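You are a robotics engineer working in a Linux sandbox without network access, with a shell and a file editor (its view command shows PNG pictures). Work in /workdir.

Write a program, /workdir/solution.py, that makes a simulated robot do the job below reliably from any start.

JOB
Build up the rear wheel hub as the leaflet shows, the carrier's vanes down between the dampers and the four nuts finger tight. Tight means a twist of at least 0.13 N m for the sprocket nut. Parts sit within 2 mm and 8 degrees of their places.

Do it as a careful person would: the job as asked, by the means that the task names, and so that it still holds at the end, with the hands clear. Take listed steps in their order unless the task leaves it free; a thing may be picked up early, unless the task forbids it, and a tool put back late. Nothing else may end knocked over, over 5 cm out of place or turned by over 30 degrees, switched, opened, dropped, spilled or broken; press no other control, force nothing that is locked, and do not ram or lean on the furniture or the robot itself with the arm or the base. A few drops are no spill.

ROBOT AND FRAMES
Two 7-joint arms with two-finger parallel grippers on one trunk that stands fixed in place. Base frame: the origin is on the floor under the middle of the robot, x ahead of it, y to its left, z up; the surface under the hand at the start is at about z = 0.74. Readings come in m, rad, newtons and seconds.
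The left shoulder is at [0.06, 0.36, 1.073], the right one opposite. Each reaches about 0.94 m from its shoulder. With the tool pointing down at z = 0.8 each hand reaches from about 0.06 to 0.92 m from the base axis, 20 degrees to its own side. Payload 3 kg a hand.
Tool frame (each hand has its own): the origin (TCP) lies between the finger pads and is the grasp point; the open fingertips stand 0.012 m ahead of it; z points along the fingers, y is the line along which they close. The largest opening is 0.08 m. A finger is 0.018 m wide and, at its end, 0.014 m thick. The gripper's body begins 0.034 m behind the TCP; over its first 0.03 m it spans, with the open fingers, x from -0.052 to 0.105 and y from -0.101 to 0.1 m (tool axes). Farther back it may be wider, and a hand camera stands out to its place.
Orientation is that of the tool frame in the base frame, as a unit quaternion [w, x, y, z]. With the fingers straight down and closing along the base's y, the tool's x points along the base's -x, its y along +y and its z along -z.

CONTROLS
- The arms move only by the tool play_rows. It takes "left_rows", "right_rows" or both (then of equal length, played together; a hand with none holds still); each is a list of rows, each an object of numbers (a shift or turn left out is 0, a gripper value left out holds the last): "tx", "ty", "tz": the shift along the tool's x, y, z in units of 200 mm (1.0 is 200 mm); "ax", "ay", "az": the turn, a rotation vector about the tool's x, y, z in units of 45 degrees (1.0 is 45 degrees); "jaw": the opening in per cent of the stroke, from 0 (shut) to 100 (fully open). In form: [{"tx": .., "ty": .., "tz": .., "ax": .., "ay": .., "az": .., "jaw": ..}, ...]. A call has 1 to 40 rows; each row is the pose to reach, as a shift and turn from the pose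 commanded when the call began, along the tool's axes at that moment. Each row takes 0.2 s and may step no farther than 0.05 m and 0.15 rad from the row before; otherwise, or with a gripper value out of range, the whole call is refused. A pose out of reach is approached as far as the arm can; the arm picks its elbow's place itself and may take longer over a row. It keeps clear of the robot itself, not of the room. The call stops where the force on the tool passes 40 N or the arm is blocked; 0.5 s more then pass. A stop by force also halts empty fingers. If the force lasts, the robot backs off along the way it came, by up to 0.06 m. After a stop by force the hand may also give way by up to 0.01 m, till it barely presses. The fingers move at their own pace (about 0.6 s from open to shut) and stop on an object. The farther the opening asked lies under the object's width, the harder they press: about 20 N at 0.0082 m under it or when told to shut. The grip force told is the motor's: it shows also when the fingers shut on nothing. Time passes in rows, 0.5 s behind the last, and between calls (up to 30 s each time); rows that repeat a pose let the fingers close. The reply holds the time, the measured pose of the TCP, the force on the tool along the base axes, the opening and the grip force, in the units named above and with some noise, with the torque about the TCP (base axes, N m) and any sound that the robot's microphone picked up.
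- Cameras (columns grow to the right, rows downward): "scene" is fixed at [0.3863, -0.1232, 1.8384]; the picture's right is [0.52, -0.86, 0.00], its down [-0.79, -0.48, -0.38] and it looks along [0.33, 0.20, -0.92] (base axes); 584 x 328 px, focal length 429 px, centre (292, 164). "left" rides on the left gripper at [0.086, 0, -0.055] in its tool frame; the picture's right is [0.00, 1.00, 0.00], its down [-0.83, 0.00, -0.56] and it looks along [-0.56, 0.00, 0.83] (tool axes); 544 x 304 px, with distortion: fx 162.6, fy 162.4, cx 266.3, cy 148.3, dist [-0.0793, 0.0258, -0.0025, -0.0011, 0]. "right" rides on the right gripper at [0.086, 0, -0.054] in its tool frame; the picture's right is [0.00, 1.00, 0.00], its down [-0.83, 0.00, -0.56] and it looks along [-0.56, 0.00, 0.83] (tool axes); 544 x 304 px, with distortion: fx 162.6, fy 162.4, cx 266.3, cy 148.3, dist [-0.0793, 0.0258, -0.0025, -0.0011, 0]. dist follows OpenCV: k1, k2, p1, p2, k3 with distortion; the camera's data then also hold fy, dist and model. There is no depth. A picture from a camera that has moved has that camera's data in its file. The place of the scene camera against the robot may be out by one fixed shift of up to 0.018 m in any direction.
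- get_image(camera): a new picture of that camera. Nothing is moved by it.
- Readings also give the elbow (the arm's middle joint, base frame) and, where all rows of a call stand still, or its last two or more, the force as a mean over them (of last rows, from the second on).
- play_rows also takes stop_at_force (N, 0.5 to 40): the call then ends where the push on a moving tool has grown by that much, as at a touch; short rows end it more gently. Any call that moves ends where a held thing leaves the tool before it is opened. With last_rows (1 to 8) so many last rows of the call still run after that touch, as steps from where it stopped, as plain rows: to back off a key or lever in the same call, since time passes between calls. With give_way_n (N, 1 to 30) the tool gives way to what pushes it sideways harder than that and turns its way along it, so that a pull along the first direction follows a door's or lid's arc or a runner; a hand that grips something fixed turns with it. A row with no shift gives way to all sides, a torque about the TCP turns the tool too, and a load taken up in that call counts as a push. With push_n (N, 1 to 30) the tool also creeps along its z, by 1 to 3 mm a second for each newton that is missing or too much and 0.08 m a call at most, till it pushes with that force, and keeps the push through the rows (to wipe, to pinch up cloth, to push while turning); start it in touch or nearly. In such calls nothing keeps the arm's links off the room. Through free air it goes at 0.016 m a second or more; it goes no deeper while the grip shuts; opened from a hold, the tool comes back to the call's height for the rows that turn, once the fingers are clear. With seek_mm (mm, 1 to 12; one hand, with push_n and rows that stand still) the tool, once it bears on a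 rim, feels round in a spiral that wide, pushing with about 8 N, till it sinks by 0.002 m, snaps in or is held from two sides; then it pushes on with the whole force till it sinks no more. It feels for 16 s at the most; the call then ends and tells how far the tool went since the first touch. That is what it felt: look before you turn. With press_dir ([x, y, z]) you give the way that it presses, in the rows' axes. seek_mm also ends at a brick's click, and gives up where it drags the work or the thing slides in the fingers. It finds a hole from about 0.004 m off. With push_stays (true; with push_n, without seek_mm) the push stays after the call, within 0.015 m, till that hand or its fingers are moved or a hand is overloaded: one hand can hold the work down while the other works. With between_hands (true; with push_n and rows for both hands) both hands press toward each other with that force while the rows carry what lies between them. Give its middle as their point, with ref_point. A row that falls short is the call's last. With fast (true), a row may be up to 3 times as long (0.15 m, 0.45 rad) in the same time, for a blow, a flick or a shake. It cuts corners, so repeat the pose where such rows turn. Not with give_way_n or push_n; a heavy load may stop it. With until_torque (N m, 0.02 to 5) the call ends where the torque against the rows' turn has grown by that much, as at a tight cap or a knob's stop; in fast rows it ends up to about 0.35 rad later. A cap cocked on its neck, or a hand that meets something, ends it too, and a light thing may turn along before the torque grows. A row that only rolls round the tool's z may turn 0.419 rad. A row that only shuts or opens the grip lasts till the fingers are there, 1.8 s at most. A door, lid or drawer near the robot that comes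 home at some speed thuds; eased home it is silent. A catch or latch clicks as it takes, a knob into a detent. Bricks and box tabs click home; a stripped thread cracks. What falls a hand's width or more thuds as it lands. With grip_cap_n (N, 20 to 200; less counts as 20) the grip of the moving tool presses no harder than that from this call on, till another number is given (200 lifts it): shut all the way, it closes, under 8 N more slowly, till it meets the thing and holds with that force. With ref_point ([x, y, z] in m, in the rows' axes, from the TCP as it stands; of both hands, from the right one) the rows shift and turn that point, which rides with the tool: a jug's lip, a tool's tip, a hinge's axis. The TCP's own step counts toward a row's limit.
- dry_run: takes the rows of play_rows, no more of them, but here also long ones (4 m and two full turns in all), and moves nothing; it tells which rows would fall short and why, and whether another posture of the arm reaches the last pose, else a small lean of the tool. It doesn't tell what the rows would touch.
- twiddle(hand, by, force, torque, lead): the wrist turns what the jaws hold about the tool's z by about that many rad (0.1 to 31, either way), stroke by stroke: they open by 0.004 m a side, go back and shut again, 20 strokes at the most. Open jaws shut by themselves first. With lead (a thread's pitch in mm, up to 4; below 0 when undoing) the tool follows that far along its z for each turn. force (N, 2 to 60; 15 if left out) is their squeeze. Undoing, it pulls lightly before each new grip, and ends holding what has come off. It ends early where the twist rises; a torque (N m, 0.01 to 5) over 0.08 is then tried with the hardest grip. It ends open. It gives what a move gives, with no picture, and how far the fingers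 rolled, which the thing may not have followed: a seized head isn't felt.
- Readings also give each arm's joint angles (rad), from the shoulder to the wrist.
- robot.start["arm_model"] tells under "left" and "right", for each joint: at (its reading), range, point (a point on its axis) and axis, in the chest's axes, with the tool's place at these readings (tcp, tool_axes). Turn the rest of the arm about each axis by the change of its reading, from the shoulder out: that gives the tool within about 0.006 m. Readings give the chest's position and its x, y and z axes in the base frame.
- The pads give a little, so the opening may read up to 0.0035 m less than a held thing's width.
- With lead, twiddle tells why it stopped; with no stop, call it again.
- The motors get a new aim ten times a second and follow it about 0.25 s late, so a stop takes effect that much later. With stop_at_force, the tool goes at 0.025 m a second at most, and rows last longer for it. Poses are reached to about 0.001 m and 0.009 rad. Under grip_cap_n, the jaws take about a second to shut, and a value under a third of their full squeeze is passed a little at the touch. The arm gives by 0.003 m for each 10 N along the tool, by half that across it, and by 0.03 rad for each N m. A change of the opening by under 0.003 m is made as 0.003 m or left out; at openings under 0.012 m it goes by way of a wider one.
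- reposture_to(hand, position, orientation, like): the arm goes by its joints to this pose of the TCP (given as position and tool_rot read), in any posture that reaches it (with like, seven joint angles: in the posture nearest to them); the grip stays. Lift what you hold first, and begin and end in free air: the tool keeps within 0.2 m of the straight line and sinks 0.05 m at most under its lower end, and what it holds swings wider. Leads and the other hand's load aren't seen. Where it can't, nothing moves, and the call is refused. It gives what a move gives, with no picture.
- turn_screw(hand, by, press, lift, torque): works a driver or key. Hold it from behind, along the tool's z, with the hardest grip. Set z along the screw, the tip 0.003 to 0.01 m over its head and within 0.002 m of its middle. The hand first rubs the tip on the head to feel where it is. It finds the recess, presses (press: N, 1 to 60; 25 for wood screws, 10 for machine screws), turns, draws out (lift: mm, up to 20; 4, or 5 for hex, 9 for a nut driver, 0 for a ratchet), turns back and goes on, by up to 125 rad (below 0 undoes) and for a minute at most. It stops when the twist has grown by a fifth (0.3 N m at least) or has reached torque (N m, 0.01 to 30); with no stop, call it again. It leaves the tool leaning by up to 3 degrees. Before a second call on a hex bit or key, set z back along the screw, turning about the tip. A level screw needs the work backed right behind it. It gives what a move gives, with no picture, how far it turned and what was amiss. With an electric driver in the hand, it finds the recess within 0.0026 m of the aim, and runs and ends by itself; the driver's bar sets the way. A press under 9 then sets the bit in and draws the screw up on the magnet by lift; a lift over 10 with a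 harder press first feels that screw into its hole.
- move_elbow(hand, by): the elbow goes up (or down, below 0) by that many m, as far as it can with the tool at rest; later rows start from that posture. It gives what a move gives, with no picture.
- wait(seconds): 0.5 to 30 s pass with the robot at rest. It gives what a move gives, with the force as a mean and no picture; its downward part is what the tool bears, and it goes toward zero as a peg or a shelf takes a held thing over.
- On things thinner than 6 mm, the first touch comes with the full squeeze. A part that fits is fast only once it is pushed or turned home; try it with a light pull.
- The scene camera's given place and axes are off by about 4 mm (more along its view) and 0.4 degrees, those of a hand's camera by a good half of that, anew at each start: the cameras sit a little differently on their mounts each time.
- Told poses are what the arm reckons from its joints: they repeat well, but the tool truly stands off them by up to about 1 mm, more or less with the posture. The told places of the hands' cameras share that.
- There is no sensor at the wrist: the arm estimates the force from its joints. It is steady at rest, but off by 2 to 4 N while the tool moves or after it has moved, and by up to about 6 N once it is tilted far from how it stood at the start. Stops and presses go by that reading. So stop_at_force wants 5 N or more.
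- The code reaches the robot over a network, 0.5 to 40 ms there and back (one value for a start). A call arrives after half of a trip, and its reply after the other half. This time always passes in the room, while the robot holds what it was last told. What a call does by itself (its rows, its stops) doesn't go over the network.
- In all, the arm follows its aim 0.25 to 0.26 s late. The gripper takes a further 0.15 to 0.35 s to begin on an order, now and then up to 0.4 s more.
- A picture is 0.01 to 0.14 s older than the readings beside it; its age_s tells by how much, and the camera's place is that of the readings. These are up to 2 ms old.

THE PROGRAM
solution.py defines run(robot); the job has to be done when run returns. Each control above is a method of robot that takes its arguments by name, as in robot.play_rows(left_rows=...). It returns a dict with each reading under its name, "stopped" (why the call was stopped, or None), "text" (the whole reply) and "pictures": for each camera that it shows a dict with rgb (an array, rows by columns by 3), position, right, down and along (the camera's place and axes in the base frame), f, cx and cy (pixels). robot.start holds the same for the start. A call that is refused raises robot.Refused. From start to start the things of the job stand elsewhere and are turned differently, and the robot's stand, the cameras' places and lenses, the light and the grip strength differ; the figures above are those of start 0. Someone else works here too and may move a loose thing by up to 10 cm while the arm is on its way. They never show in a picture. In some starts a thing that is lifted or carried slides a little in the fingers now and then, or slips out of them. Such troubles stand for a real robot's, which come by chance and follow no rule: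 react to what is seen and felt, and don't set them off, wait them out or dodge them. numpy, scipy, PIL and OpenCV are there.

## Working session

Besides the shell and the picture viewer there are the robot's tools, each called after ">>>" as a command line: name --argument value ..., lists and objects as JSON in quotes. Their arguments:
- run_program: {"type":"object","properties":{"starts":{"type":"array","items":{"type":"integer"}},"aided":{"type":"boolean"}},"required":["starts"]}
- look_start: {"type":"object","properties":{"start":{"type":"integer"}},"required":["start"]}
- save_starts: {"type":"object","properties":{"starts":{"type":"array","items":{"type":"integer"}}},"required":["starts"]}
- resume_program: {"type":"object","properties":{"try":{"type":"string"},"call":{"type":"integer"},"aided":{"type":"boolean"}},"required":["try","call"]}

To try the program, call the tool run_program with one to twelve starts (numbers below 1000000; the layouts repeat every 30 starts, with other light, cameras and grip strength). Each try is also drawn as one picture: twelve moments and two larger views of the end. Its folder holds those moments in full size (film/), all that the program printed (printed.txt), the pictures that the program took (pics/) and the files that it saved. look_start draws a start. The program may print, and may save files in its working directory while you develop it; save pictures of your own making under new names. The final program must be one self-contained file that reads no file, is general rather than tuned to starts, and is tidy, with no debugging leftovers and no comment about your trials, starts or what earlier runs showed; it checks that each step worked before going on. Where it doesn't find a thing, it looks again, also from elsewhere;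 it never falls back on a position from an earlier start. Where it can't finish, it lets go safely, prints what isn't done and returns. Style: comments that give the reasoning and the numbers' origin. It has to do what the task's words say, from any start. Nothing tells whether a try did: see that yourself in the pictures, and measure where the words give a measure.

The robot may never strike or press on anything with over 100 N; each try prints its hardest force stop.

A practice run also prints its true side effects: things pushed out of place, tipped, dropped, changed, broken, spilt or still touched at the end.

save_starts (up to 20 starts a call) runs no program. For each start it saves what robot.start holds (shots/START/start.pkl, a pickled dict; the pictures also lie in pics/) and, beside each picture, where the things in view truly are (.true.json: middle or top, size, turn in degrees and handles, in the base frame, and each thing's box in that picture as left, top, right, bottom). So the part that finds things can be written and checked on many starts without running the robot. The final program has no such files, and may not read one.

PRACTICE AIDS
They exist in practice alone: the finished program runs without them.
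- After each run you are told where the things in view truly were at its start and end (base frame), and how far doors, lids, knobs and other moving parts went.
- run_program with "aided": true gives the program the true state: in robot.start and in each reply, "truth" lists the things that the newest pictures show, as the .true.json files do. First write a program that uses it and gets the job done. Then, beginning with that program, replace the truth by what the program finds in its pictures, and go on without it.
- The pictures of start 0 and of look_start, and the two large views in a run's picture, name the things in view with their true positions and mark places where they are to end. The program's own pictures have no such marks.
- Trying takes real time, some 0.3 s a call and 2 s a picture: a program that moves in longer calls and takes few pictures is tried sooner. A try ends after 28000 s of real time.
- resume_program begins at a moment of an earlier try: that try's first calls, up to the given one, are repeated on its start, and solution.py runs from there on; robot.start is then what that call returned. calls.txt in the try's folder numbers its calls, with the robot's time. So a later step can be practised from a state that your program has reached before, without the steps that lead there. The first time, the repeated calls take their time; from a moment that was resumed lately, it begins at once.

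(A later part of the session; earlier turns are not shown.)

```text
  File "solution.py", line 1603, in retrieve
    pose = self.track_down(part)
  File "solution.py", line 1559, in track_down
    fits.append(self.locate(shape, place, merit))
                ~~~~~~~~~~~^^^^^^^^^^^^^^^^^^^^^
  File "solution.py", line 1828, in limited
    if time.time() - T0 > LIMIT: raise Stuck('time limit of the experiment')
                                 ^^^^^^^^^^^^^^^^^^^^^^^^^^^^^^^^^^^^^^^^^^^
<run_path>.Stuck: time limit of the experiment

real 1757 s, sim 1152 s, 493 calls, 120 looks

start 207: the program ran to its end; ended at 994 s after 497 calls; force stops 0; side effects: none; picture: runs/053_start207/film.png
truly, at the start (base frame, m): rear wheel hub middle [0.84, 0.048, 0.803], turned -84.0 degrees; wheel bearing middle [0.675, -0.249, 0.751], turned -29.0 degrees; rubber damper middle [0.627, 0.447, 0.756], turned 0.0 degrees; rubber damper middle [0.627, 0.379, 0.756], turned -6.0 degrees; rubber damper middle [0.627, 0.311, 0.756], turned 7.0 degrees; rubber damper middle [0.612, 0.244, 0.756], turned -162.0 degrees; rubber damper middle [0.695, 0.447, 0.756], turned 0.0 degrees; rubber damper middle [0.695, 0.379, 0.756], turned -6.0 degrees; rubber damper middle [0.678, 0.307, 0.756], turned 7.0 degrees; rubber damper middle [0.695, 0.243, 0.756], turned -2.0 degrees; sprocket carrier middle [0.656, -0.136, 0.767], turned -90.0 degrees; gold sprocket middle [0.786, -0.267, 0.767], turned -90.0 degrees; steel washer middle [0.825, 0.435, 0.753], turned -90.0 degrees; steel washer middle [0.825, 0.375, 0.753], turned -90.0 degrees; steel washer middle [0.825, 0.315, 0.753], turned -90.0 degrees; steel washer middle [0.825, 0.255, 0.753], turned -90.0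 degrees
truly, at the end (base frame, m): rear wheel hub middle [0.634, 0.022, 0.803], turned -81.0 degrees; rubber damper middle [0.623, -0.02, 0.804], turned -103.0 degrees; rubber damper middle [0.657, -0.015, 0.804], turned -58.0 degrees; rubber damper middle [0.596, -0.001, 0.804], turned -148.0 degrees; sprocket carrier middle [0.634, 0.022, 0.823], turned -81.0 degrees; gold sprocket middle [0.634, 0.023, 0.827], turned -81.0 degrees; steel washer middle [0.658, 0.144, 0.741], turned -111.0 degrees; steel washer middle [0.683, 0.081, 0.753], turned 105.0 degrees; steel washer middle [0.688, 0.031, 0.831], turned -103.0 degrees; steel washer middle [0.626, 0.076, 0.831], turned -96.0 degrees; blue axle collar middle [0.82, -0.113, 0.751], turned -89.0 degrees; sprocket nut middle [0.763, 0.435, 0.749], turned -90.0 degrees; sprocket nut middle [0.763, 0.375, 0.749], turned -90.0 degrees; sprocket nut middle [0.778, 0.308, 0.749], turned -102.0 degrees; sprocket nut middle [0.763, 0.255, 0.749], turned -90.0 degrees; green damper tray middle [0.725, 0.345, 0.747], turned -90.0 degrees
Trying again to fit a washer: DROP 90 at [715. 102. 858.]
Trying again to fit a washer: DROP 96 at [660. 144. 858.]
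Trying again to fit a washer: the washer lies awkwardly
Trying again to fit a washer: the grip on the washer is 0.0 wide
bals().get('body_', _run)(robot)
    ~~~~~~~~~~~~~~~~~~~~~~~~~~~~^^^^^^^
  File "solution.py", line 1834, in body_
    job.persist(f'fit a {shape.name}', lambda: job.fit_next(shape) or (shape.name == upto and not drops[upto]), 80)
    ~~~~~~~~~~~^^^^^^^^^^^^^^^^^^^^^^^^^^^^^^^^^^^^^^^^^^^^^^^^^^^^^^^^^^^^^^^^^^^^^^^^^^^^^^^^^^^^^^^^^^^^^^^^^^^^
  File "solution.py", line 1658, in persist
    self.retrieve()
    ~~~~~~~~~~~~~^^
  File "solution.py", line 1603, in retrieve
    pose = self.track_down(part)
  File "solution.py", line 1559, in track_down
    fits.append(self.locate(shape, place, merit))
                ~~~~~~~~~~~^^^^^^^^^^^^^^^^^^^^^
  File "solution.py", line 1828, in limited
    if time.time() - T0 > LIMIT: raise Stuck('time limit of the experiment')
                                 ^^^^^^^^^^^^^^^^^^^^^^^^^^^^^^^^^^^^^^^^^^^
<run_path>.Stuck: time limit of the experiment

real 1859 s, sim 994 s, 497 calls, 111 looks

start 208: the program ran to its end; ended at 966 s after 393 calls; force stops 0; side effects: none; picture: runs/053_start208/film.png
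truly, at the start (base frame, m): rear wheel hub middle [0.836, -0.111, 0.803], turned -96.0 degrees; wheel bearing middle [0.644, -0.537, 0.751], turned 106.0 degrees; rubber damper middle [0.627, 0.247, 0.756], turned 0.0 degrees; rubber damper middle [0.627, 0.179, 0.756], turned -6.0 degrees; rubber damper middle [0.627, 0.111, 0.756], turned 7.0 degrees; rubber damper middle [0.627, 0.043, 0.756], turned -2.0 degrees; rubber damper middle [0.695, 0.247, 0.756], turned 0.0 degrees; rubber damper middle [0.695, 0.179, 0.756], turned -6.0 degrees; rubber damper middle [0.712, 0.123, 0.756], turned -82.0 degrees; rubber damper middle [0.695, 0.043, 0.756], turned -2.0 degrees; sprocket carrier middle [0.656, -0.336, 0.767], turned -90.0 degrees; gold sprocket middle [0.786, -0.467, 0.767], turned -90.0 degrees; steel washer middle [0.825, 0.235, 0.753], turned -90.0 degrees; steel washer middle [0.825, 0.175, 0.753], turned -90.0 degrees; steel washer middle [0.825, 0.115, 0.753], turned -90.0 degrees; steel washer middle [0.825, 0.055, 0.753], turned -90.0 degrees
truly, at the end (base frame, m): rear wheel hub middle [0.643, -0.109, 0.803], turned -97.0 degrees; wheel bearing middle [0.643, -0.109, 0.807], turned 168.0 degrees; rubber damper middle [0.627, 0.247, 0.756], turned 0.0 degrees; rubber damper middle [0.627, 0.18, 0.756], turned -6.0 degrees; rubber damper middle [0.694, 0.036, 0.756], turned 72.0 degrees; rubber damper middle [0.686, -0.097, 0.804], turned 16.0 degrees; rubber damper middle [0.695, 0.247, 0.756], turned 0.0 degrees; rubber damper middle [0.695, 0.179, 0.756], turned -6.0 degrees; rubber damper middle [0.712, 0.123, 0.756], turned -82.0 degrees; rubber damper middle [0.681, -0.131, 0.804], turned -29.0 degrees; sprocket carrier middle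 [0.656, -0.336, 0.767], turned -90.0 degrees; gold sprocket middle [0.786, -0.467, 0.767], turned -90.0 degrees; steel washer middle [0.825, 0.235, 0.753], turned -90.0 degrees; steel washer middle [0.825, 0.175, 0.753], turned -90.0 degrees; steel washer middle [0.825, 0.115, 0.753], turned -90.0 degrees; steel washer middle [0.824, 0.055, 0.753], turned -90.0 degrees
Trying again to fit a bearing: DROP 80 at [ 644. -189.  850.]
Trying again to fit a damper: DROP 72 at [688. -53. 832.]
Trying again to fit a damper: DROP 80 at [ 675. -183.  832.]
Trying again to fit a damper: DROP 86 at [655. -24. 833.]
Trying again to fit a damper: stopped in row 2 (left hand): the force on the tool changed by as much as was asked; the commanded pose now lies on the row's line, as far along as the tool got
bals().get('body_', _run)(robot)
    ~~~~~~~~~~~~~~~~~~~~~~~~~~~~^^^^^^^
  File "solution.py", line 1834, in body_
    job.persist(f'fit a {shape.name}', lambda: job.fit_next(shape) or (shape.name == upto and not drops[upto]), 80)
    ~~~~~~~~~~~^^^^^^^^^^^^^^^^^^^^^^^^^^^^^^^^^^^^^^^^^^^^^^^^^^^^^^^^^^^^^^^^^^^^^^^^^^^^^^^^^^^^^^^^^^^^^^^^^^^^
  File "solution.py", line 1658, in persist
    self.retrieve()
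    ~~~~~~~~~~~~~^^
  File "solution.py", line 1603, in retrieve
    pose = self.track_down(part)
  File "solution.py", line 1559, in track_down
    fits.append(self.locate(shape, place, merit))
                ~~~~~~~~~~~^^^^^^^^^^^^^^^^^^^^^
  File "solution.py", line 1828, in limited
    if time.time() - T0 > LIMIT: raise Stuck('time limit of the experiment')
                                 ^^^^^^^^^^^^^^^^^^^^^^^^^^^^^^^^^^^^^^^^^^^
<run_path>.Stuck: time limit of the experiment

real 1906 s, sim 966 s, 393 calls, 93 looks

start 209: the program ran to its end; ended at 654 s after 258 calls; force stops 0; side effects: none; picture: runs/053_start209/film.png
truly, at the start (base frame, m): rear wheel hub middle [0.836, 0.055, 0.803], turned -86.0 degrees; wheel bearing middle [0.622, -0.268, 0.751], turned 10.0 degrees; rubber damper middle [0.633, 0.458, 0.756], turned -122.0 degrees; rubber damper middle [0.627, 0.379, 0.756], turned -6.0 degrees; rubber damper middle [0.627, 0.311, 0.756], turned 7.0 degrees; rubber damper middle [0.627, 0.243, 0.756], turned -2.0 degrees; rubber damper middle [0.695, 0.447, 0.756], turned 0.0 degrees; rubber damper middle [0.686, 0.395, 0.756], turned 85.0 degrees; rubber damper middle [0.695, 0.311, 0.756], turned 7.0 degrees; rubber damper middle [0.695, 0.243, 0.756], turned -2.0 degrees; sprocket carrier middle [0.656, -0.136, 0.767], turned -90.0 degrees; gold sprocket middle [0.786, -0.267, 0.767], turned -90.0 degrees; steel washer middle [0.825, 0.435, 0.753], turned -90.0 degrees; steel washer middle [0.825, 0.375, 0.753], turned -90.0 degrees; steel washer middle [0.825, 0.315, 0.753], turned -90.0 degrees; steel washer middle [0.825, 0.255, 0.753], turned -90.0 degrees
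truly, at the end (base frame, m): rear wheel hub middle [0.642, 0.056, 0.803], turned -86.0 degrees; wheel bearing middle [0.642, 0.056, 0.807], turned -119.0 degrees; rubber damper middle [0.633, 0.458, 0.756], turned -122.0 degrees; rubber damper middle [0.627, 0.379, 0.756], turned -6.0 degrees; rubber damper middle [0.627, 0.311, 0.756], turned 7.0 degrees; rubber damper middle [0.681, 0.076, 0.804], turned 27.0 degrees; rubber damper middle [0.695, 0.447, 0.756], turned 0.0 degrees; rubber damper middle [0.686, 0.395, 0.756], turned 85.0 degrees; rubber damper middle [0.695, 0.311, 0.756], turned 7.0 degrees; rubber damper middle [0.65, 0.175, 0.753], turned 87.0 degrees; sprocket carrier middle [0.657, -0.141, 0.767], turned -90.0 degrees; gold sprocket middle [0.786, -0.267, 0.767], turned -90.0 degrees; steel washer middle [0.825, 0.435, 0.753], turned -90.0 degrees; steel washer middle [0.825, 0.375, 0.753], turned -90.0 degrees; steel washer middle [0.825, 0.315, 0.753], turned -90.0 degrees; steel washer middle [0.825, 0.255, 0.753], turned -90.0 degrees
Trying again to fit a bearing: DROP 80 at [637. -23. 849.]
Trying again to fit a damper: DROP 72 at [666. 124. 831.]
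Trying again to fit a damper: DROP 80 at [690. 119. 839.]
bals().get('body_', _run)(robot)
    ~~~~~~~~~~~~~~~~~~~~~~~~~~~~^^^^^^^
  File "solution.py", line 1834, in body_
    job.persist(f'fit a {shape.name}', lambda: job.fit_next(shape) or (shape.name == upto and not drops[upto]), 80)
    ~~~~~~~~~~~^^^^^^^^^^^^^^^^^^^^^^^^^^^^^^^^^^^^^^^^^^^^^^^^^^^^^^^^^^^^^^^^^^^^^^^^^^^^^^^^^^^^^^^^^^^^^^^^^^^^
  File "solution.py", line 1658, in persist
    self.retrieve()
    ~~~~~~~~~~~~~^^
  File "solution.py", line 1603, in retrieve
    pose = self.track_down(part)
  File "solution.py", line 1559, in track_down
    fits.append(self.locate(shape, place, merit))
                ~~~~~~~~~~~^^^^^^^^^^^^^^^^^^^^^
  File "solution.py", line 1828, in limited
    if time.time() - T0 > LIMIT: raise Stuck('time limit of the experiment')
                                 ^^^^^^^^^^^^^^^^^^^^^^^^^^^^^^^^^^^^^^^^^^^
<run_path>.Stuck: time limit of the experiment

real 1768 s, sim 654 s, 258 calls, 65 looks

start 210: the program ran to its end; ended at 1017 s after 462 calls; force stops 0; side effects: cd damper5 on the floor; picture: runs/053_start210/film.png
truly, at the start (base frame, m): rear wheel hub middle [0.833, 0.059, 0.803], turned -89.0 degrees; wheel bearing middle [0.635, -0.308, 0.751], turned -4.0 degrees; rubber damper middle [0.627, 0.447, 0.756], turned 0.0 degrees; rubber damper middle [0.627, 0.379, 0.756], turned -6.0 degrees; rubber damper middle [0.627, 0.311, 0.756], turned 7.0 degrees; rubber damper middle [0.627, 0.243, 0.756], turned -2.0 degrees; rubber damper middle [0.695, 0.447, 0.756], turned 0.0 degrees; rubber damper middle [0.695, 0.379, 0.756], turned -6.0 degrees; rubber damper middle [0.695, 0.311, 0.756], turned 7.0 degrees; rubber damper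 middle [0.695, 0.243, 0.756], turned -2.0 degrees; sprocket carrier middle [0.676, -0.152, 0.767], turned -90.0 degrees; gold sprocket middle [0.805, -0.284, 0.767], turned -90.0 degrees; steel washer middle [0.825, 0.435, 0.753], turned -90.0 degrees; steel washer middle [0.825, 0.375, 0.753], turned -90.0 degrees; steel washer middle [0.825, 0.315, 0.753], turned -90.0 degrees; steel washer middle [0.825, 0.255, 0.753], turned -90.0 degrees
truly, at the end (base frame, m): rear wheel hub middle [0.645, 0.062, 0.803], turned -88.0 degrees; wheel bearing middle [0.645, 0.062, 0.807], turned -67.0 degrees; rubber damper middle [0.661, 0.103, 0.804], turned 69.0 degrees; rubber damper middle [0.687, 0.047, 0.804], turned -21.0 degrees; rubber damper middle [0.645, 0.174, 0.752], turned 136.0 degrees; rubber damper middle [0.682, 0.174, 0.752], turned -60.0 degrees; rubber damper middle [0.695, 0.447, 0.756], turned 0.0 degrees; rubber damper middle [0.664, 0.022, 0.804], turned -66.0 degrees; rubber damper middle [0.686, 0.081, 0.804], turned 24.0 degrees; sprocket carrier middle [0.676, -0.152, 0.767], turned -90.0 degrees; gold sprocket middle [0.805, -0.284, 0.767], turned -90.0 degrees; steel washer middle [0.825, 0.435, 0.753], turned -90.0 degrees; steel washer middle [0.825, 0.375, 0.753], turned -90.0 degrees; steel washer middle [0.825, 0.315, 0.753], turned -90.0 degrees; steel washer middle [0.825, 0.255, 0.753], turned -90.0 degrees; blue axle collar middle [0.912, -0.254, 0.747], turned -160.0 degrees
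Trying again to fit a bearing: DROP 80 at [643. -18. 854.]
Trying again to fit a damper: DROP 72 at [667. 130. 830.]
Trying again to fit a damper: DROP 80 at [675. 136. 836.]
Trying again to fit a damper: DROP 86 at [657. 147. 834.]
Trying again to fit a damper: DROP 76 at [697. 117. 839.]
Trying again to fit a damper: DROP 66 at [635. 127. 839.]
bals().get('body_', _run)(robot)
    ~~~~~~~~~~~~~~~~~~~~~~~~~~~~^^^^^^^
  File "solution.py", line 1834, in body_
    job.persist(f'fit a {shape.name}', lambda: job.fit_next(shape) or (shape.name == upto and not drops[upto]), 80)
    ~~~~~~~~~~~^^^^^^^^^^^^^^^^^^^^^^^^^^^^^^^^^^^^^^^^^^^^^^^^^^^^^^^^^^^^^^^^^^^^^^^^^^^^^^^^^^^^^^^^^^^^^^^^^^^^
  File "solution.py", line 1658, in persist
    self.retrieve()
    ~~~~~~~~~~~~~^^
  File "solution.py", line 1603, in retrieve
    pose = self.track_down(part)
  File "solution.py", line 1559, in track_down
    fits.append(self.locate(shape, place, merit))
                ~~~~~~~~~~~^^^^^^^^^^^^^^^^^^^^^
  File "solution.py", line 1828, in limited
    if time.time() - T0 > LIMIT: raise Stuck('time limit of the experiment')
                                 ^^^^^^^^^^^^^^^^^^^^^^^^^^^^^^^^^^^^^^^^^^^
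<run_path>.Stuck: time limit of the experiment

real 1824 s, sim 0 s, 462 calls, 116 looks

start 211: the program ran to its end; ended at 1082 s after 464 calls; force stops 0; side effects: none; picture: runs/053_start211/film.png
truly, at the start (base frame, m): rear wheel hub middle [0.839, 0.009, 0.803], turned -88.0 degrees; wheel bearing middle [0.632, -0.295, 0.751], turned 71.0 degrees; rubber damper middle [0.627, 0.397, 0.756], turned 0.0 degrees; rubber damper middle [0.614, 0.334, 0.756], turned -38.0 degrees; rubber damper middle [0.627, 0.261, 0.756], turned 7.0 degrees; rubber damper middle [0.627, 0.193, 0.756], turned -2.0 degrees; rubber damper middle [0.695, 0.397, 0.756], turned 0.0 degrees; rubber damper middle [0.695, 0.329, 0.756], turned -6.0 degrees; rubber damper middle [0.695, 0.261, 0.756], turned 7.0 degrees; rubber damper middle [0.701, 0.181, 0.756], turned 117.0 degrees; sprocket carrier middle [0.656, -0.186, 0.767], turned -90.0 degrees; gold sprocket middle [0.786, -0.317, 0.767], turned -90.0 degrees; steel washer middle [0.825, 0.385, 0.753], turned -90.0 degrees; steel washer middle [0.825, 0.325, 0.753], turned -90.0 degrees; steel washer middle [0.825, 0.265, 0.753], turned -90.0 degrees; steel washer middle [0.825, 0.205, 0.753], turned -90.0 degrees
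truly, at the end (base frame, m): rear wheel hub middle [0.644, 0.009, 0.803], turned -88.0 degrees; wheel bearing middle [0.644, 0.009, 0.807], turned 16.0 degrees; rubber damper middle [0.663, -0.031, 0.804], turned -65.0 degrees; rubber damper middle [0.643, 0.233, 0.756], turned -31.0 degrees; rubber damper middle [0.659, 0.051, 0.804], turned 70.0 degrees; rubber damper middle [0.684, 0.028, 0.804], turned 25.0 degrees; rubber damper middle [0.697, 0.389, 0.756], turned 1.0 degrees; rubber damper middle [0.699, 0.321, 0.756], turned -5.0 degrees; rubber damper middle [0.696, 0.25, 0.756], turned 152.0 degrees; rubber damper middle [0.685, -0.006, 0.804], turned -20.0 degrees; sprocket carrier middle [0.656, -0.186, 0.767], turned -90.0 degrees; gold sprocket middle [0.786, -0.317, 0.767], turned -90.0 degrees; steel washer middle [0.828, 0.379, 0.753], turned -89.0 degrees; steel washer middle [0.829, 0.32, 0.753], turned -89.0 degrees; steel washer middle [0.83, 0.26, 0.753], turned -89.0 degrees; steel washer middle [0.831, 0.2, 0.753], turned -89.0 degrees
Trying again to fit a bearing: the bearing is not where it was
Trying again to fit a bearing: DROP 80 at [631. -70. 840.]
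Trying again to fit a damper: DROP 72 at [686.  67. 833.]
Trying again to fit a damper: DROP 80 at [692.  72. 839.]
Trying again to fit a damper: DROP 86 at [654.  95. 833.]
Trying again to fit a damper: stopped in row 8 (left hand): the held thing left the tool; the commanded pose is now the measured one
Trying again to fit a damper: DROP 66 at [636.  75. 838.]
bals().get('body_', _run)(robot)
    ~~~~~~~~~~~~~~~~~~~~~~~~~~~~^^^^^^^
  File "solution.py", line 1834, in body_
    job.persist(f'fit a {shape.name}', lambda: job.fit_next(shape) or (shape.name == upto and not drops[upto]), 80)
    ~~~~~~~~~~~^^^^^^^^^^^^^^^^^^^^^^^^^^^^^^^^^^^^^^^^^^^^^^^^^^^^^^^^^^^^^^^^^^^^^^^^^^^^^^^^^^^^^^^^^^^^^^^^^^^^
  File "solution.py", line 1658, in persist
    self.retrieve()
    ~~~~~~~~~~~~~^^
  File "solution.py", line 1603, in retrieve
    pose = self.track_down(part)
  File "solution.py", line 1559, in track_down
    fits.append(self.locate(shape, place, merit))
                ~~~~~~~~~~~^^^^^^^^^^^^^^^^^^^^^
  File "solution.py", line 1828, in limited
    if time.time() - T0 > LIMIT: raise Stuck('time limit of the experiment')
                                 ^^^^^^^^^^^^^^^^^^^^^^^^^^^^^^^^^^^^^^^^^^^
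<run_path>.Stuck: time limit of the experiment

real 1852 s, sim 1082 s, 464 calls, 116 looks
```

```bash
cd /workdir && ls && cat build.sh && wc -l src/* && ls runs | tail -15
```

```text
__pycache__
build.sh
dev
exp
pics
runs
shots
solution.py
src
src_037
src_048
src_050
src_052
start0
tmp
#!/bin/bash
# build.sh [exp file]: solution.py = src (+ dev helpers + experiment)
cd /workdir
if [ -z "$1" ]; then cat src/*.py > solution.py; else cat src/*.py exp/dev.py "$1" > solution.py; fi
python -m py_compile solution.py && wc -l solution.py
   89 src/10_geom.py
  240 src/20_shapes.py
  286 src/30_vision.py
  180 src/40_arm.py
  101 src/50_grasp.py
  807 src/60_job.py
 1703 total
052_start97
052_start98
052_start99
053_start200
053_start201
053_start202
053_start203
053_start204
053_start205
053_start206
053_start207
053_start208
053_start209
053_start210
053_start211
```

```bash
cd /workdir && cat src/60_job.py
```

```text
# ---------------------------------------------------------------- the job

# The leaflet's steps, with the seats in the hub's frame. A pocket's middle lies 44 from the axle and a stud 54.1;
# the heights are those of each part's top, added up from the parts under it.
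STUDS = [turn(z=90 * k) @ shift(x=54.1) for k in range(4)]
STEPS = [
    (BEARING, [shift(z=7.0)]),
    (DAMPER, [turn(z=side * angle) @ shift(44, 0, 8.9) for angle in (22.5, 67.5, 112.5, 157.5) for side in (1, -1)]),
    (CARRIER, [shift(z=16.5)]),
    (SPROCKET, [shift(z=22.5)]),
    (WASHER, [stud @ shift(z=25.7) for stud in STUDS]),
    (NUT, [stud @ shift(z=36.7) for stud in STUDS]),
    (COLLAR, [shift(z=50.7)]),
]
LOOKOUT = HUB_HEIGHT + 95   # the TCP over the table, where the empty fingers pass 20 over the axle
SPOTS = [(x, y) for x in (650, 800) for y in (-450, -270, -90, 90, 270, 450)]   # from these the whole bench is seen
PITCH = 1.5                 # of the studs' thread
TIGHT = 0.16                # N m: a quarter more than the job asks of a nut
RESTING = (5, 5, 1, 0.3, 0.3, 5)    # the slack of a fit for a part that stands level at a known height


class Setback(Exception):
    """An attempt went wrong in a way that another one may mend."""


class Stuck(Exception):
    """The job can't go on."""


@dataclass(eq=False)
class Part:
    """A loose part, as it was last seen."""
    shape: Shape
    pose: np.ndarray
    share: float = 1.0      # of its edges that were found
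    misses: int = 0         # how often the hand has gone for it
    blocked: tuple = ()     # the hand's yaws at which the fingers met something or got no hold
    laid: bool = False      # whether the hand has put it there


@dataclass(eq=False)
class Plan:
    """How to take a part: the strain of it, the arm, the tool's pose on the part, and the openings before and after."""
    cost: float
    part: Part
    arm: Arm = None
    grasp: np.ndarray = None
    wide: float = None
    width: float = None


class Job:
    def __init__(self, robot):
        self.arms = [Arm(robot, 'left'), Arm(robot, 'right')]
        self.arm = None         # the one at work; the other waits at its side
        self.hub = None
        self.fitted = [(HUB, np.eye(4))]
        self.loose = []
        self.trays = {}         # for each kind of part, about where the middle of its tray is
        self.hints = {}         # ... and where one was last
        self.decoys = []        # (shape, position) where something else has passed for such a part
        self.vacant = []        # (shape, pose) where parts stood, and one can be put down
        self.stray = None       # a part that has gone astray, with the place where it was lost
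        self.load = None        # the part in the hand, with the place it came from
        self.held = None        # ... its pose in the tool's frame
        self.width = None       # ... and the opening with which it was taken
        self.jolts = 0          # how often the arm's own force limit has stopped it

    # ------------------------------------------------------------ moving

    def move(self, *targets, **options):
        stopped = self.arm.go(*targets, **options)
        if stopped:
            raise Setback(stopped)

    def travel(self, target, jaw=None):
        """The empty hand goes straight up, across over everything, and straight down. The jaws change on the way across."""
        height = self.arm.table + LOOKOUT + (self.stray.shape.radius if self.stray else 0)
        if self.arm.aim[2, 3] < height - 5:
            self.move(at_least(self.arm.aim, height), rest=0)
        over = at_least(target, height)
        self.move(over, over, target, jaw=jaw)

    def headroom(self, tool, opening, posts, margin=10):
        """How far the tool has to rise for the hand and its load to pass over these posts, and over any unseen damper."""
        points = np.pad(carry(tool, hand_outline(opening)), ((0, 0), (0, 1)))
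        if self.load:
            points = np.vstack([points, np.r_[self.load.shape.foot(tool @ self.held), self.load.shape.radius]])
        over = np.linalg.norm(points[:, None, :2] - posts[:, :2], axis=-1) < posts[:, 2] + points[:, 3:] + 9
        tops = np.where(over, posts[:, 3], 0).max(1).clip(self.arm.table + DAMPER.depth)
        return (tops + margin - points[:, 2]).max()

    def route(self, start, end, vias):
        """Poses that turn the wrist at the start, and then skim over everything to the end."""
        arm, posts = self.arm, np.array(self.posts(but=self.load))
        corners = [shift(z=end[2, 3] - start[2, 3]) @ start]
        for place in (start[:2, 3], *vias):
            swing = arm.bearing_to(place) - arm.bearing_to(end[:2, 3])
            corners.append(arm.within_reach(upright((*place, end[2, 3]), swing) @ shift(*-end[:3, 3]) @ end, 712))
        poses = corners[:1] + [pose for leg in zip(corners, corners[1:] + [end]) for pose in arm.path(*leg, 32)]
        # There is one rise and one fall, a step early and a step late, since the arm cuts corners.
        needs = maximum_filter([pose[2, 3] + self.headroom(pose, arm.opening, posts) for pose in poses], 3)
        heights = np.minimum(np.maximum.accumulate(needs), np.maximum.accumulate(needs[::-1])[::-1])
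        return [shift(z=height - pose[2, 3]) @ pose for pose, height in zip(poses, heights)]

    def bring(self, target):
        """Carries the load low, round the axle and away from the table's edge, so that a slip does little harm."""
        inward = apart(target, self.hub) < apart(self.arm.aim, self.hub)
        far, near = (self.arm.aim, target) if inward else (target, self.arm.aim)
        x, y, _ = near[:3, 3] - self.hub[:3, 3]
        ring = [point for point in circle(53, 12, self.hub[:2, 3], math.degrees(math.atan2(y, x)))]
        arcs = [[ring[side * k] for k in range(count, 0, -1)] for side in (1, -1) for count in range(1, 6)]
        risk = lambda poses: sum((pose[2, 3] - TABLE) ** 2 * (1 + max(0.0, BENCH[0] + 70 - pose[0, 3]) / 20) for pose in poses)
        poses = min((self.route(far, near, vias) for vias in [[], *arcs]), key=risk)
        self.move(*poses[::1 if inward else -1], target)

    def park(self):
        self.travel(tool_at((600, 480 * self.arm.sign, 950), 0), STROKE)
        self.arm.parked = True

    def use(self, arm):
        for other in self.arms:
            if other is not arm and not other.parked:
                self.arm = other
                self.park()
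        self.arm, arm.parked = arm, False

    def nearer_arm(self, position):
        return self.arms[0] if position[1] > 0 else self.arms[1]

    def lower(self, target, pace=3.0):
        """Goes down till it touches something. Returns how far short of the target it is."""
        for _ in range(2):      # the force reading also jumps by itself; a true touch comes again
            stopped = self.arm.go(target, pace=pace, stop_at_force=7)
            short = self.arm.tool[2, 3] - target[2, 3]
            if not stopped or short < 1.5:
                break
        return short

    def feel(self, position, yaw, opening, clear):
        """The height of what the fingertips meet, coming down from clear over this position."""
        self.move(tool_at(position + (TIP + clear) * UP, yaw), jaw=opening, rest=3)
        self.lower(tool_at(position + (TIP - clear) * UP, yaw), 2)
        return self.arm.tool[2, 3] - TIP

    # ------------------------------------------------------------ looking

    def look_from(self, place, yaw=0):
        self.use(self.nearer_arm(place))
        self.travel(self.arm.within_reach(tool_at((*place, self.arm.table + LOOKOUT), yaw)), STROKE)
        return self.arm.look()

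    def free_seats(self, shape):
        seats = next(seats for kind, seats in STEPS if kind is shape)
        return [seat for seat in seats if not any(kind is shape and apart(seat, pose) < 5 for kind, pose in self.fitted)]

    def known(self, shape):
        return [part for part in self.loose if part.shape is shape]

    def unseen(self, shape):
        """Whether fewer loose parts of this kind are known than there must be."""
        return len(self.known(shape)) < len(self.free_seats(shape))

    def letdowns(self, shape, position):
        """How often such a part has been expected here in vain."""
        return sum(kind is shape and math.dist(position[:2], place[:2]) < 8 for kind, place in self.decoys)

    def survey(self, near, shapes):
        """Notes the loose parts of these kinds that stand level about this place."""
        view = self.look_from((np.clip(near[0] - 20, 620, 790), np.clip(near[1], -500, 500)))
        bulk = [carry_solid(self.hub, block(circle(HUB.radius, 16), -HUB_HEIGHT, 0))]
        for shape in sorted(shapes, key=lambda shape: -shape.radius):
            # Details of a larger part can pass for a small one. Only the sprocket has room under it.
            taken = [(self.hub, 90)] + [(part.pose, part.shape.radius + 4) for part in self.loose
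                                        if shape.radius + 1.5 < part.shape.radius < SPROCKET.radius]
            allowed = lambda p: (all(math.dist(p[:2], pose[:2, 3]) > room for pose, room in taken)
                                 and not view.hidden(p[None], bulk)[0] and not self.letdowns(shape, p))
            for pose, share in find(shape, view, self.arm.table + shape.tops[0], len(self.free_seats(shape)) + 1, allowed):
                same = [part for part in self.known(shape) if apart(part.pose, pose) < max(shape.radius, 15)]
                if not same:
                    self.loose.append(Part(shape, pose, share))
                elif share > same[0].share:
                    same[0].pose, same[0].share = pose, share

    def recount(self, shape):
        """Looks for missing parts of this kind where one was last, and then from all round their tray."""
        for near in [self.hints[shape], *circle(85, 4, self.trays[shape], 45)]:
            if self.unseen(shape):
                self.survey(near, [shape])

    def candidates(self, shape):
        """The likeliest loose parts of this kind."""
        if not self.known(shape):
            self.recount(shape)
        if not self.known(shape):
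            self.stray = Part(shape, upright((*self.hints[shape], self.arm.table + shape.depth)))
            raise Setback(f'no {shape.name} is in sight')
        promise = lambda part: part.share - 0.15 * part.misses - math.dist(part.pose[:2, 3], self.hints[shape]) / 1000
        return sorted(self.known(shape), key=promise)[-len(self.free_seats(shape)):]

    def face(self):
        """The uppermost large part of the hub, by which it is located, with all that hides it; and that part's seat."""
        shape, seat = [(shape, seat) for shape, seat in self.fitted if shape.large][-1]
        return replace(shape, solids=[solid for other, pose in self.fitted for solid in other.solids_at(inverse(seat) @ pose)]), seat

    def see_hub(self, view):
        """Corrects the hub's pose by a picture. Tells whether it is about where it was."""
        shape, seat = self.face()
        height = self.arm.table + HUB_HEIGHT
        poses = turned(shape, levelled(self.hub, height) @ seat, 1)
        load = self.load.shape.solids_at(view.tool @ self.held) if self.load else []
        pose = identify(shape, poses, [view], 6, (5, 5, 0.3, 0.3, 0.3, 5), load)
        if pose is not None:
            self.hub = levelled(pose @ inverse(seat), height)
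        return pose is not None

    def find_hub(self):
        shape, seat = self.face()
        last = upright((BENCH[1] - 200, 0, 0)) if self.hub is None else self.hub
        for yaw in (0, 50, -50):
            for place in [last[:2, 3] - (20, 0), *sorted(SPOTS, key=lambda spot: math.dist(spot, last[:2, 3]))]:
                view = self.look_from(place, yaw)
                for pose, _ in find(shape, view, self.arm.table + HUB_HEIGHT + seat[2, 3], 1, lambda p: True, yaw_of(last @ seat)):
                    self.hub = pose @ inverse(seat)
                    return
        raise Stuck('the hub is not to be found')

    def check_hub(self, yaw=None):
        """Looks at the hub with the empty hand from right over it, where errors of the arm are those of the placing."""
        arm = self.arm
        for _ in range(3):
            self.use(arm)
            position = levelled(self.hub, arm.table + LOOKOUT)[:3, 3]
            self.travel(arm.within_reach(tool_at(position, arm.bearing_to(position) if yaw is None else yaw)), STROKE)
            view = arm.look()
            if self.see_hub(view):
                return view
            self.find_hub()
        raise Stuck('the hub is not seen clearly')

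    # ------------------------------------------------------------ setting up

    def calibrate(self, position, turns):
        """Learns the camera's mount from views of the hub with the hand turned by these angles."""
        arm, views = self.arm, []
        for angle in turns:
            self.travel(tool_at(position, arm.bearing_to(position) + arm.sign * angle), STROKE)
            views.append(arm.look())
        hub = fit_mount(arm, views, self.hub)
        if hub is None:
            raise Setback('the hub is not where it was')
        # An eighth of a turn swaps the tall ribs and the low ones, which a single view may confuse.
        fits = [refine(HUB, hub @ turn(z=angle), views, RESTING) for angle in (0, 45)]
        self.hub = levelled(max(fits, key=lambda fit: fit[1])[0])

    def drag(self, goal):
        """Shuts the fingers on the hub and slides it over the table to this place."""
        arm, way = self.arm, np.r_[goal - self.hub[:2, 3], 0]
        jaw = arm.opening
        arm.set_jaw(0)
        if not 2 < arm.opening < jaw - 4:
            raise Setback('the fingers missed the hub')
        lag = 7 * unit(way)     # the arm gives by this much under the pull
        start = arm.aim
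        self.move(shift(*lag) @ start, shift(*way + lag) @ start, shift(*way) @ start, pace=2.5, free=False)
        arm.set_jaw(jaw)
        self.hub = shift(*way) @ self.hub
        self.find_hub()

    def pull_hub(self):
        """The hub stands too far out for an upright hand, so it is drawn nearer by one of its ribs.

        At the goal its foot is still on the table, and the left hand reaches the farthest stud.
        """
        goal = np.array([638.0, np.clip(self.hub[1, 3], -108, 108)])
        if abs(goal - self.hub[:2, 3]).max() < 14:
            return True
        self.use(self.nearer_arm(self.hub[:3, 3]))
        arm = self.arm
        self.calibrate(levelled(self.hub, arm.table + LOOKOUT)[:3, 3] - 80 * heading(arm.bearing_to(self.hub[:3, 3])), (60, 0, -60))
        # The fingertips go into the pockets on both sides of the rib. The lean keeps the palm off the axle.
        grasp = upright(self.hub[:3, 3], wrapped(yaw_of(self.hub), 90)) @ tool_at((-46, 0, 0), 0, 20)
        self.travel(shift(z=30) @ grasp, 14)
        self.lower(shift(z=-12) @ grasp, 2)
        self.move(shift(z=1) @ arm.aim, free=False)     # leaning on the hub would brake it
< truncated lines 288-526 >
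...    raise Setback(f'the hub is not under the {shape.name}')
                if short < 1.8:
                    return
            self.check_grip()
            clear = self.over(seat, handling.entry + 8)
            self.move(at_least(arm.aim, clear[2, 3]), clear, pace=10)
        raise Setback(f'the {shape.name} does not go in')

    def spin(self, angle, sink=0.0, **options):
        """Rolls the hand. Tells whether the twist has stopped it."""
        rows = math.ceil(abs(angle) / 23.5)     # a row may roll by 24 degrees
        poses = [self.arm.aim @ shift(z=sink * k / rows) @ turn(z=angle * k / rows) for k in range(1, rows + 1)]
        stopped = self.arm.play(poses, **options)
        if stopped and 'torque' not in stopped:
            raise Setback(stopped)
        return bool(stopped)

    def screw(self, seat, height):
        """Runs the nut down by half turns, till it stays put and the fingers ride over its corners.

        That takes the grip (about 20 N) times the nut's side (9.8 mm): 0.2 N m, and more with friction.
        The twist that the wrist tells is too noisy to go by alone, but one more stroke has to confirm it.
        """
        arm, stays_put = self.arm, False
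        self.move(self.over(seat, height - 0.8), free=False)
        flats, grasp = arm.opening, tool_at(HANDLING[NUT].grips[0][0], tool_yaw(inverse(self.held)))
        for _ in range(22):     # 13 half turns take it down
            tight = False
            if stays_put:
                tight, stays_put = self.spin(180, until_torque=TIGHT), False
            else:
                # Toward the end the opening is read at two angles 30 degrees apart, one of which is near a corner.
                for angle in (150, 30) if height < 3 else (180,):
                    self.spin(angle, PITCH * angle / 360)
                    stays_put |= arm.opening > flats + 1.2
            arm.set_jaw(25)
            if tight:       # the twist may have moved the hub, and the fingers with it
                self.hub = shift(*(arm.tool - self.hub @ seat)[:2, 3]) @ self.hub
                return
            self.spin(-180)
            arm.correct_aim()
            height = max(height - PITCH / 2, 0.0)
            self.move(self.hub @ seat @ shift(z=height) @ grasp, rest=0)
            arm.set_jaw(0)
        raise Setback('the nut does not get tight')

    def verify(self, shape, seat):
        """Feels for the part's top, which also presses it home. The bearing is out of the fingers' reach and is looked at."""
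        handling, yaw = HANDLING[shape], tool_yaw(self.arm.aim)
        if handling.probe:
            opening, level = handling.probe
            top = (self.hub @ seat)[:3, 3] + level * UP
            self.move(tool_at(top + (TIP + 12) * UP, yaw), pace=10, rest=0)
            error = self.feel(top, yaw, opening, 12) - top[2]
            if error > 2:
                self.arm.press(25, 1.0)
                error = self.feel(top, yaw, opening, 12) - top[2]
        else:
            view = self.check_hub()
            poses = [self.hub @ seat @ shift(z=z) for z in range(0, 61, 4)]
            pose = identify(shape, poses, [view], 2, (0.5, 0.5, 5, 1, 1, 1), HUB.solids_at(self.hub))
            error = -math.inf if pose is None else pose[2, 3] - poses[0][2, 3]
        if abs(error) > 2:
            raise Setback(f'the {shape.name} is not in its seat')
        self.fitted.append((shape, seat))
        self.stray = None

    def fit(self, shape, seat):
        self.fetch(shape, seat)
        seat = self.seating(self.arm, shape, self.held, seat)[1]
        self.insert(seat)
        origin = self.load.pose
        self.load, self.stray = None, Part(shape, self.hub @ seat)      # till it is found to sit there
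        if shape is NUT:
            self.screw(seat, HANDLING[NUT].release)
        else:
            self.arm.set_jaw(self.width + 11)
        self.verify(shape, seat)
        if shape is WASHER:     # its empty peg can pass for one
            self.decoys.append((shape, origin[:3, 3]))

    # ------------------------------------------------------------ mishaps

    def look_around(self, shape, place):
        """Pictures of this place from four sides, from as near as a stray part of this kind lets the hand come."""
        self.use(self.nearer_arm(place))
        arm, posts, views = self.arm, np.array(self.posts()), []
        for angle in (90, 0, -90, -180):
            tool = arm.within_reach(tool_at((*place[:2], TABLE), arm.bearing_to(place) + arm.sign * angle))
            self.travel(arm.within_reach(shift(z=self.headroom(tool, STROKE, posts, 15 + 1.2 * shape.radius)) @ tool), STROKE)
            views.append(arm.look())
        return views

    def locate(self, shape, place, merit):
        """The best fit of a stray part of this kind within 100 of this place."""
        views, fits = self.look_around(shape, place), [(upright((*place[:2], self.arm.table)), 0.0)]
        # What has been nudged meanwhile is put right first, so that it isn't taken for the stray.
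        if math.dist(self.hub[:2, 3], place[:2]) < HUB.radius and not shape.large:
            self.see_hub(views[1])
        for part in self.known(shape):
            if math.dist(part.pose[:2, 3], place[:2]) < 150:
                pose = identify(shape, [part.pose], views, 12, RESTING)
                part.pose = part.pose if pose is None else levelled(pose)
        near = [(kind, pose) for kind, pose in self.standing() if math.dist(pose[:2, 3], place[:2]) < 170 + kind.radius]
        others = [solid for kind, pose in near for solid in kind.solids_at(pose)] + [np.r_[UP, self.arm.table][None]]
        bulk = [carry_solid(self.hub, block(circle(HUB.radius - 8, 12), -23, 0))]
        posts, tray, plain = self.posts(), self.arm.table + 12, shape.sure + 0.1

        def possible(middle):
            """It has to rest on something, and to be no part that is known."""
            under = [top for x, y, radius, top in posts if math.dist((x, y), middle[:2]) < radius + shape.radius / 2]
            return (middle[2] < max([tray, *under]) + min(shape.radius, 40)
                    and all(kind.large or math.dist(middle, kind.middle(pose)) > 0.7 * kind.radius for kind, pose in near))

        # What is lost right over a seat falls into it, or hangs on the way there.
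        for seat in self.free_seats(shape):
            if math.dist((self.hub @ seat)[:2, 3], place[:2]) < 15:
                poses = [self.hub @ seat @ shift(z=height) for height in np.linspace(0, HANDLING[shape].entry, 3)]
                fits += [match_tumbled(shape, shape.middle(pose), views, others, [pose]) for pose in poses]
        # Next to its like, a part only stands out once their edges are left aside.
        for pictures in (views, [view.without(near) for view in views]):
            for middle in list(filter(possible, leads(shape, pictures, place, (tray - 12 + shape.depth / 2, tray + 135), bulk)))[:5]:
                if max(map(merit, fits)) < plain:
                    fits.append(match_tumbled(shape, middle, pictures, others))
        pose, share = max(fits, key=merit)
        middle = shape.middle(pose)
        if share > 0.3 and (share < plain or math.dist(middle[:2], place[:2]) > 25):      # it shows best from right over it
            return match_tumbled(shape, middle, self.look_around(shape, middle), others, [pose])
        return pose, share

    def track_down(self, part):
        """The pose of a stray part. It is sought where it was lost and then all over the bench; the longer that takes, the
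        fainter a find will do. None, if all parts of its kind are known after all."""
        shape, lost, fits = part.shape, part.shape.middle(part.pose)[:2], []
        merit = lambda fit: fit[1] - 0.05 * self.letdowns(shape, shape.middle(fit[0])) - math.dist(fit[0][:2, 3], lost) / 3000
        places = sorted([*SPOTS, *circle(40, 3, self.hub[:2, 3])], key=lambda spot: math.dist(spot, lost))
        for count, place in enumerate([lost, *places]):
            fits.append(self.locate(shape, place, merit))
            best = max(fits, key=merit)
            # What was taken for it before need not be plainer now. Each grasp in vain makes the search go farther.
            again = math.dist(shape.middle(best[0])[:2], lost) < 25
            least = min(0.5, shape.sure, part.share - 0.1 if again else 1) - 0.04 * count / (1 + part.misses)
            if merit(best) > max(0.3, least):
                part.share = best[1]
                return best[0]
            if not self.unseen(shape):
                return None
        raise Stuck(f'the {shape.name} is not to be found')

    def make_room(self, part):
        """Slides the hub, by its axle, away from a part that lies too near it for the hand."""
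        goals = [goal for goal in circle(35, 24, self.hub[:2, 3])       # it has to stay on the table and in both hands' reach
                 if goal[0] > BENCH[0] + 65 and all(math.dist(goal, arm.shoulder[:2]) < 752 for arm in self.arms)]
        room = lambda place: math.dist(place, part.pose[:2, 3])
        goal, now = max(goals, key=room, default=self.hub[:2, 3]), room(self.hub[:2, 3])
        on_hub = part.shape.foot(part.pose)[2] > self.arm.table + 7 and now < 113      # its foot is 10 thick and 160 square
        if on_hub or not now + 10 < room(goal) < 190:
            raise Stuck(f'the {part.shape.name} lies where the hand cannot take it')
        self.use(self.nearer_arm(self.hub[:3, 3]))
        self.check_hub()
        self.travel(tool_at(self.hub[:3, 3] + (AXLE_TOP - 11) * UP, tool_yaw(self.arm.aim)), 34)
        self.drag(goal)

    def screw_on(self, seat, pose):
        """Goes on with a nut that is found on its stud; pulling at it would only drag the hub."""
        lying = inverse(self.hub @ seat) @ pose
        seat, height = seat @ turn(z=yaw_of(lying)), max(lying[2, 3], 0.0)
        self.held = inverse(HANDLING[NUT].grasps()[0][0])
        self.use(min(self.arms, key=lambda arm: self.seating(arm, NUT, self.held, seat)[0]))
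        self.check_hub()
        seat = self.seating(self.arm, NUT, self.held, seat)[1]
        self.travel(self.over(seat, height + 20), 27)
        if self.lower(self.over(seat, height)) > 2:
            raise Setback('the fingers met something by the nut')
        self.arm.set_jaw(0)
        self.screw(seat, height)
        self.verify(NUT, seat)

    def retrieve(self):
        """Finds the stray part, and makes it ready to be taken."""
        part, shape = self.stray, self.stray.shape
        pose = self.track_down(part)
        if pose is None:
            self.stray = None
            return
        part.pose, level = pose, lean_of(pose) < 8
        for seat in self.free_seats(shape):     # it may have fallen right into one
            miss = difference(pose, self.hub @ seat)
            if shape is NUT and lean_of(pose) < 20 and math.hypot(*miss[:2]) < 4 and miss[2] < HANDLING[NUT].release + 2:
                return self.screw_on(seat, pose)
            if level and abs(wrapped(miss[5], shape.period or 1)) < 8 and abs(miss[:3]).max() < 2:
                self.fitted.append((shape, seat))
                self.stray = None
                return
        if level and part.misses < 4 and any(abs(pose[2, 3] - self.arm.table - top) < 2.5 for top in shape.tops):
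            self.loose.append(replace(part, pose=levelled(pose)))
            self.stray = None
            return
        plan = self.plan(part, HANDLING[shape].rough_grasps(shape, pose), lambda arm, held: self.parking(arm, part, held))
        if plan.cost == math.inf and part.share > shape.sure:
            return self.make_room(part)
        self.decoys.append((shape, shape.middle(pose)))     # till the fingers have hold of it
        part.misses += 1
        if plan.cost == math.inf:
            raise Setback(f'what may be the {shape.name} is out of reach')
        self.use(plan.arm)
        self.travel(shift(z=30) @ pose @ plan.grasp, plan.wide)
        self.grip(plan, 6, np.clip(shape.radius / 2, 5, 11))    # a wedge is narrower or wider as it is caught
        self.decoys.pop()
        self.stray = None
        x, y, z = shape.middle(pose) - self.hub[:3, 3]
        overhang = SPROCKET.radius + shape.radius - math.hypot(x, y)
        if z < -23 and overhang > 0:        # it has to come out from under the flange before it can be lifted
            self.move(shift(*overhang * unit(np.array([x, y])), 2) @ self.arm.aim, pace=5, stop_at_force=10)
        self.stray = self.put_down()

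    def let_go(self):
        """Puts down what the hand holds, and draws the hand up."""
        arm = self.arm
        try:
            if self.load and arm.opening > self.width - 3:
                self.loose.append(self.put_down())
        finally:
            if self.load:
                self.load, self.stray = None, Part(self.load.shape, arm.tool @ self.held)
            arm.set_jaw(arm.opening + 10)
            arm.go(at_least(arm.aim, arm.table + LOOKOUT))

    def persist(self, what, attempt, tries=40):
        """Repeats the attempt till it tells that all is done. After a setback things are put in order first."""
        upset = False
        for _ in range(tries):
            try:
                if upset:
                    self.let_go()
                    if self.stray:
                        self.retrieve()
                    upset = bool(self.stray)
                    if not upset:
                        self.check_hub()
                elif attempt():
                    return
            except Setback as why:
                self.jolts += 'passed its limit' in str(why)
                if self.jolts > 8:
                    raise Stuck('something does not give, and is not to be forced') from why
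                print(f'Trying again to {what}: {why}')
                upset = True
        raise Stuck(f'could not {what}')

    def fit_next(self, shape):
        """Fills one seat. Tells whether all of this kind are filled."""
        for seat in self.free_seats(shape)[:1]:
            self.fit(shape, seat)
        return not self.free_seats(shape)

    def build(self):
        self.set_up()
        for shape, _ in STEPS:
            self.persist(f'fit a {shape.name}', lambda: self.fit_next(shape))

    def finish(self):
        try:
            if self.load:
                self.let_go()
        finally:
            self.use(self.arm)
            self.park()


def run(robot):
    job = Job(robot)
    try:
        job.build()
    except (Stuck, Setback, robot.Refused) as why:
        print('Stopped:', why)
    try:
        job.finish()
    except (Setback, robot.Refused) as why:
        print('The hands could not be cleared:', why)
    undone = [f'{len(job.free_seats(shape))} x {shape.name}' for shape, _ in STEPS if job.free_seats(shape)]
    print('Not fitted: ' + ', '.join(undone) if undone else 'The hub is built up and the nuts are tight.')
```

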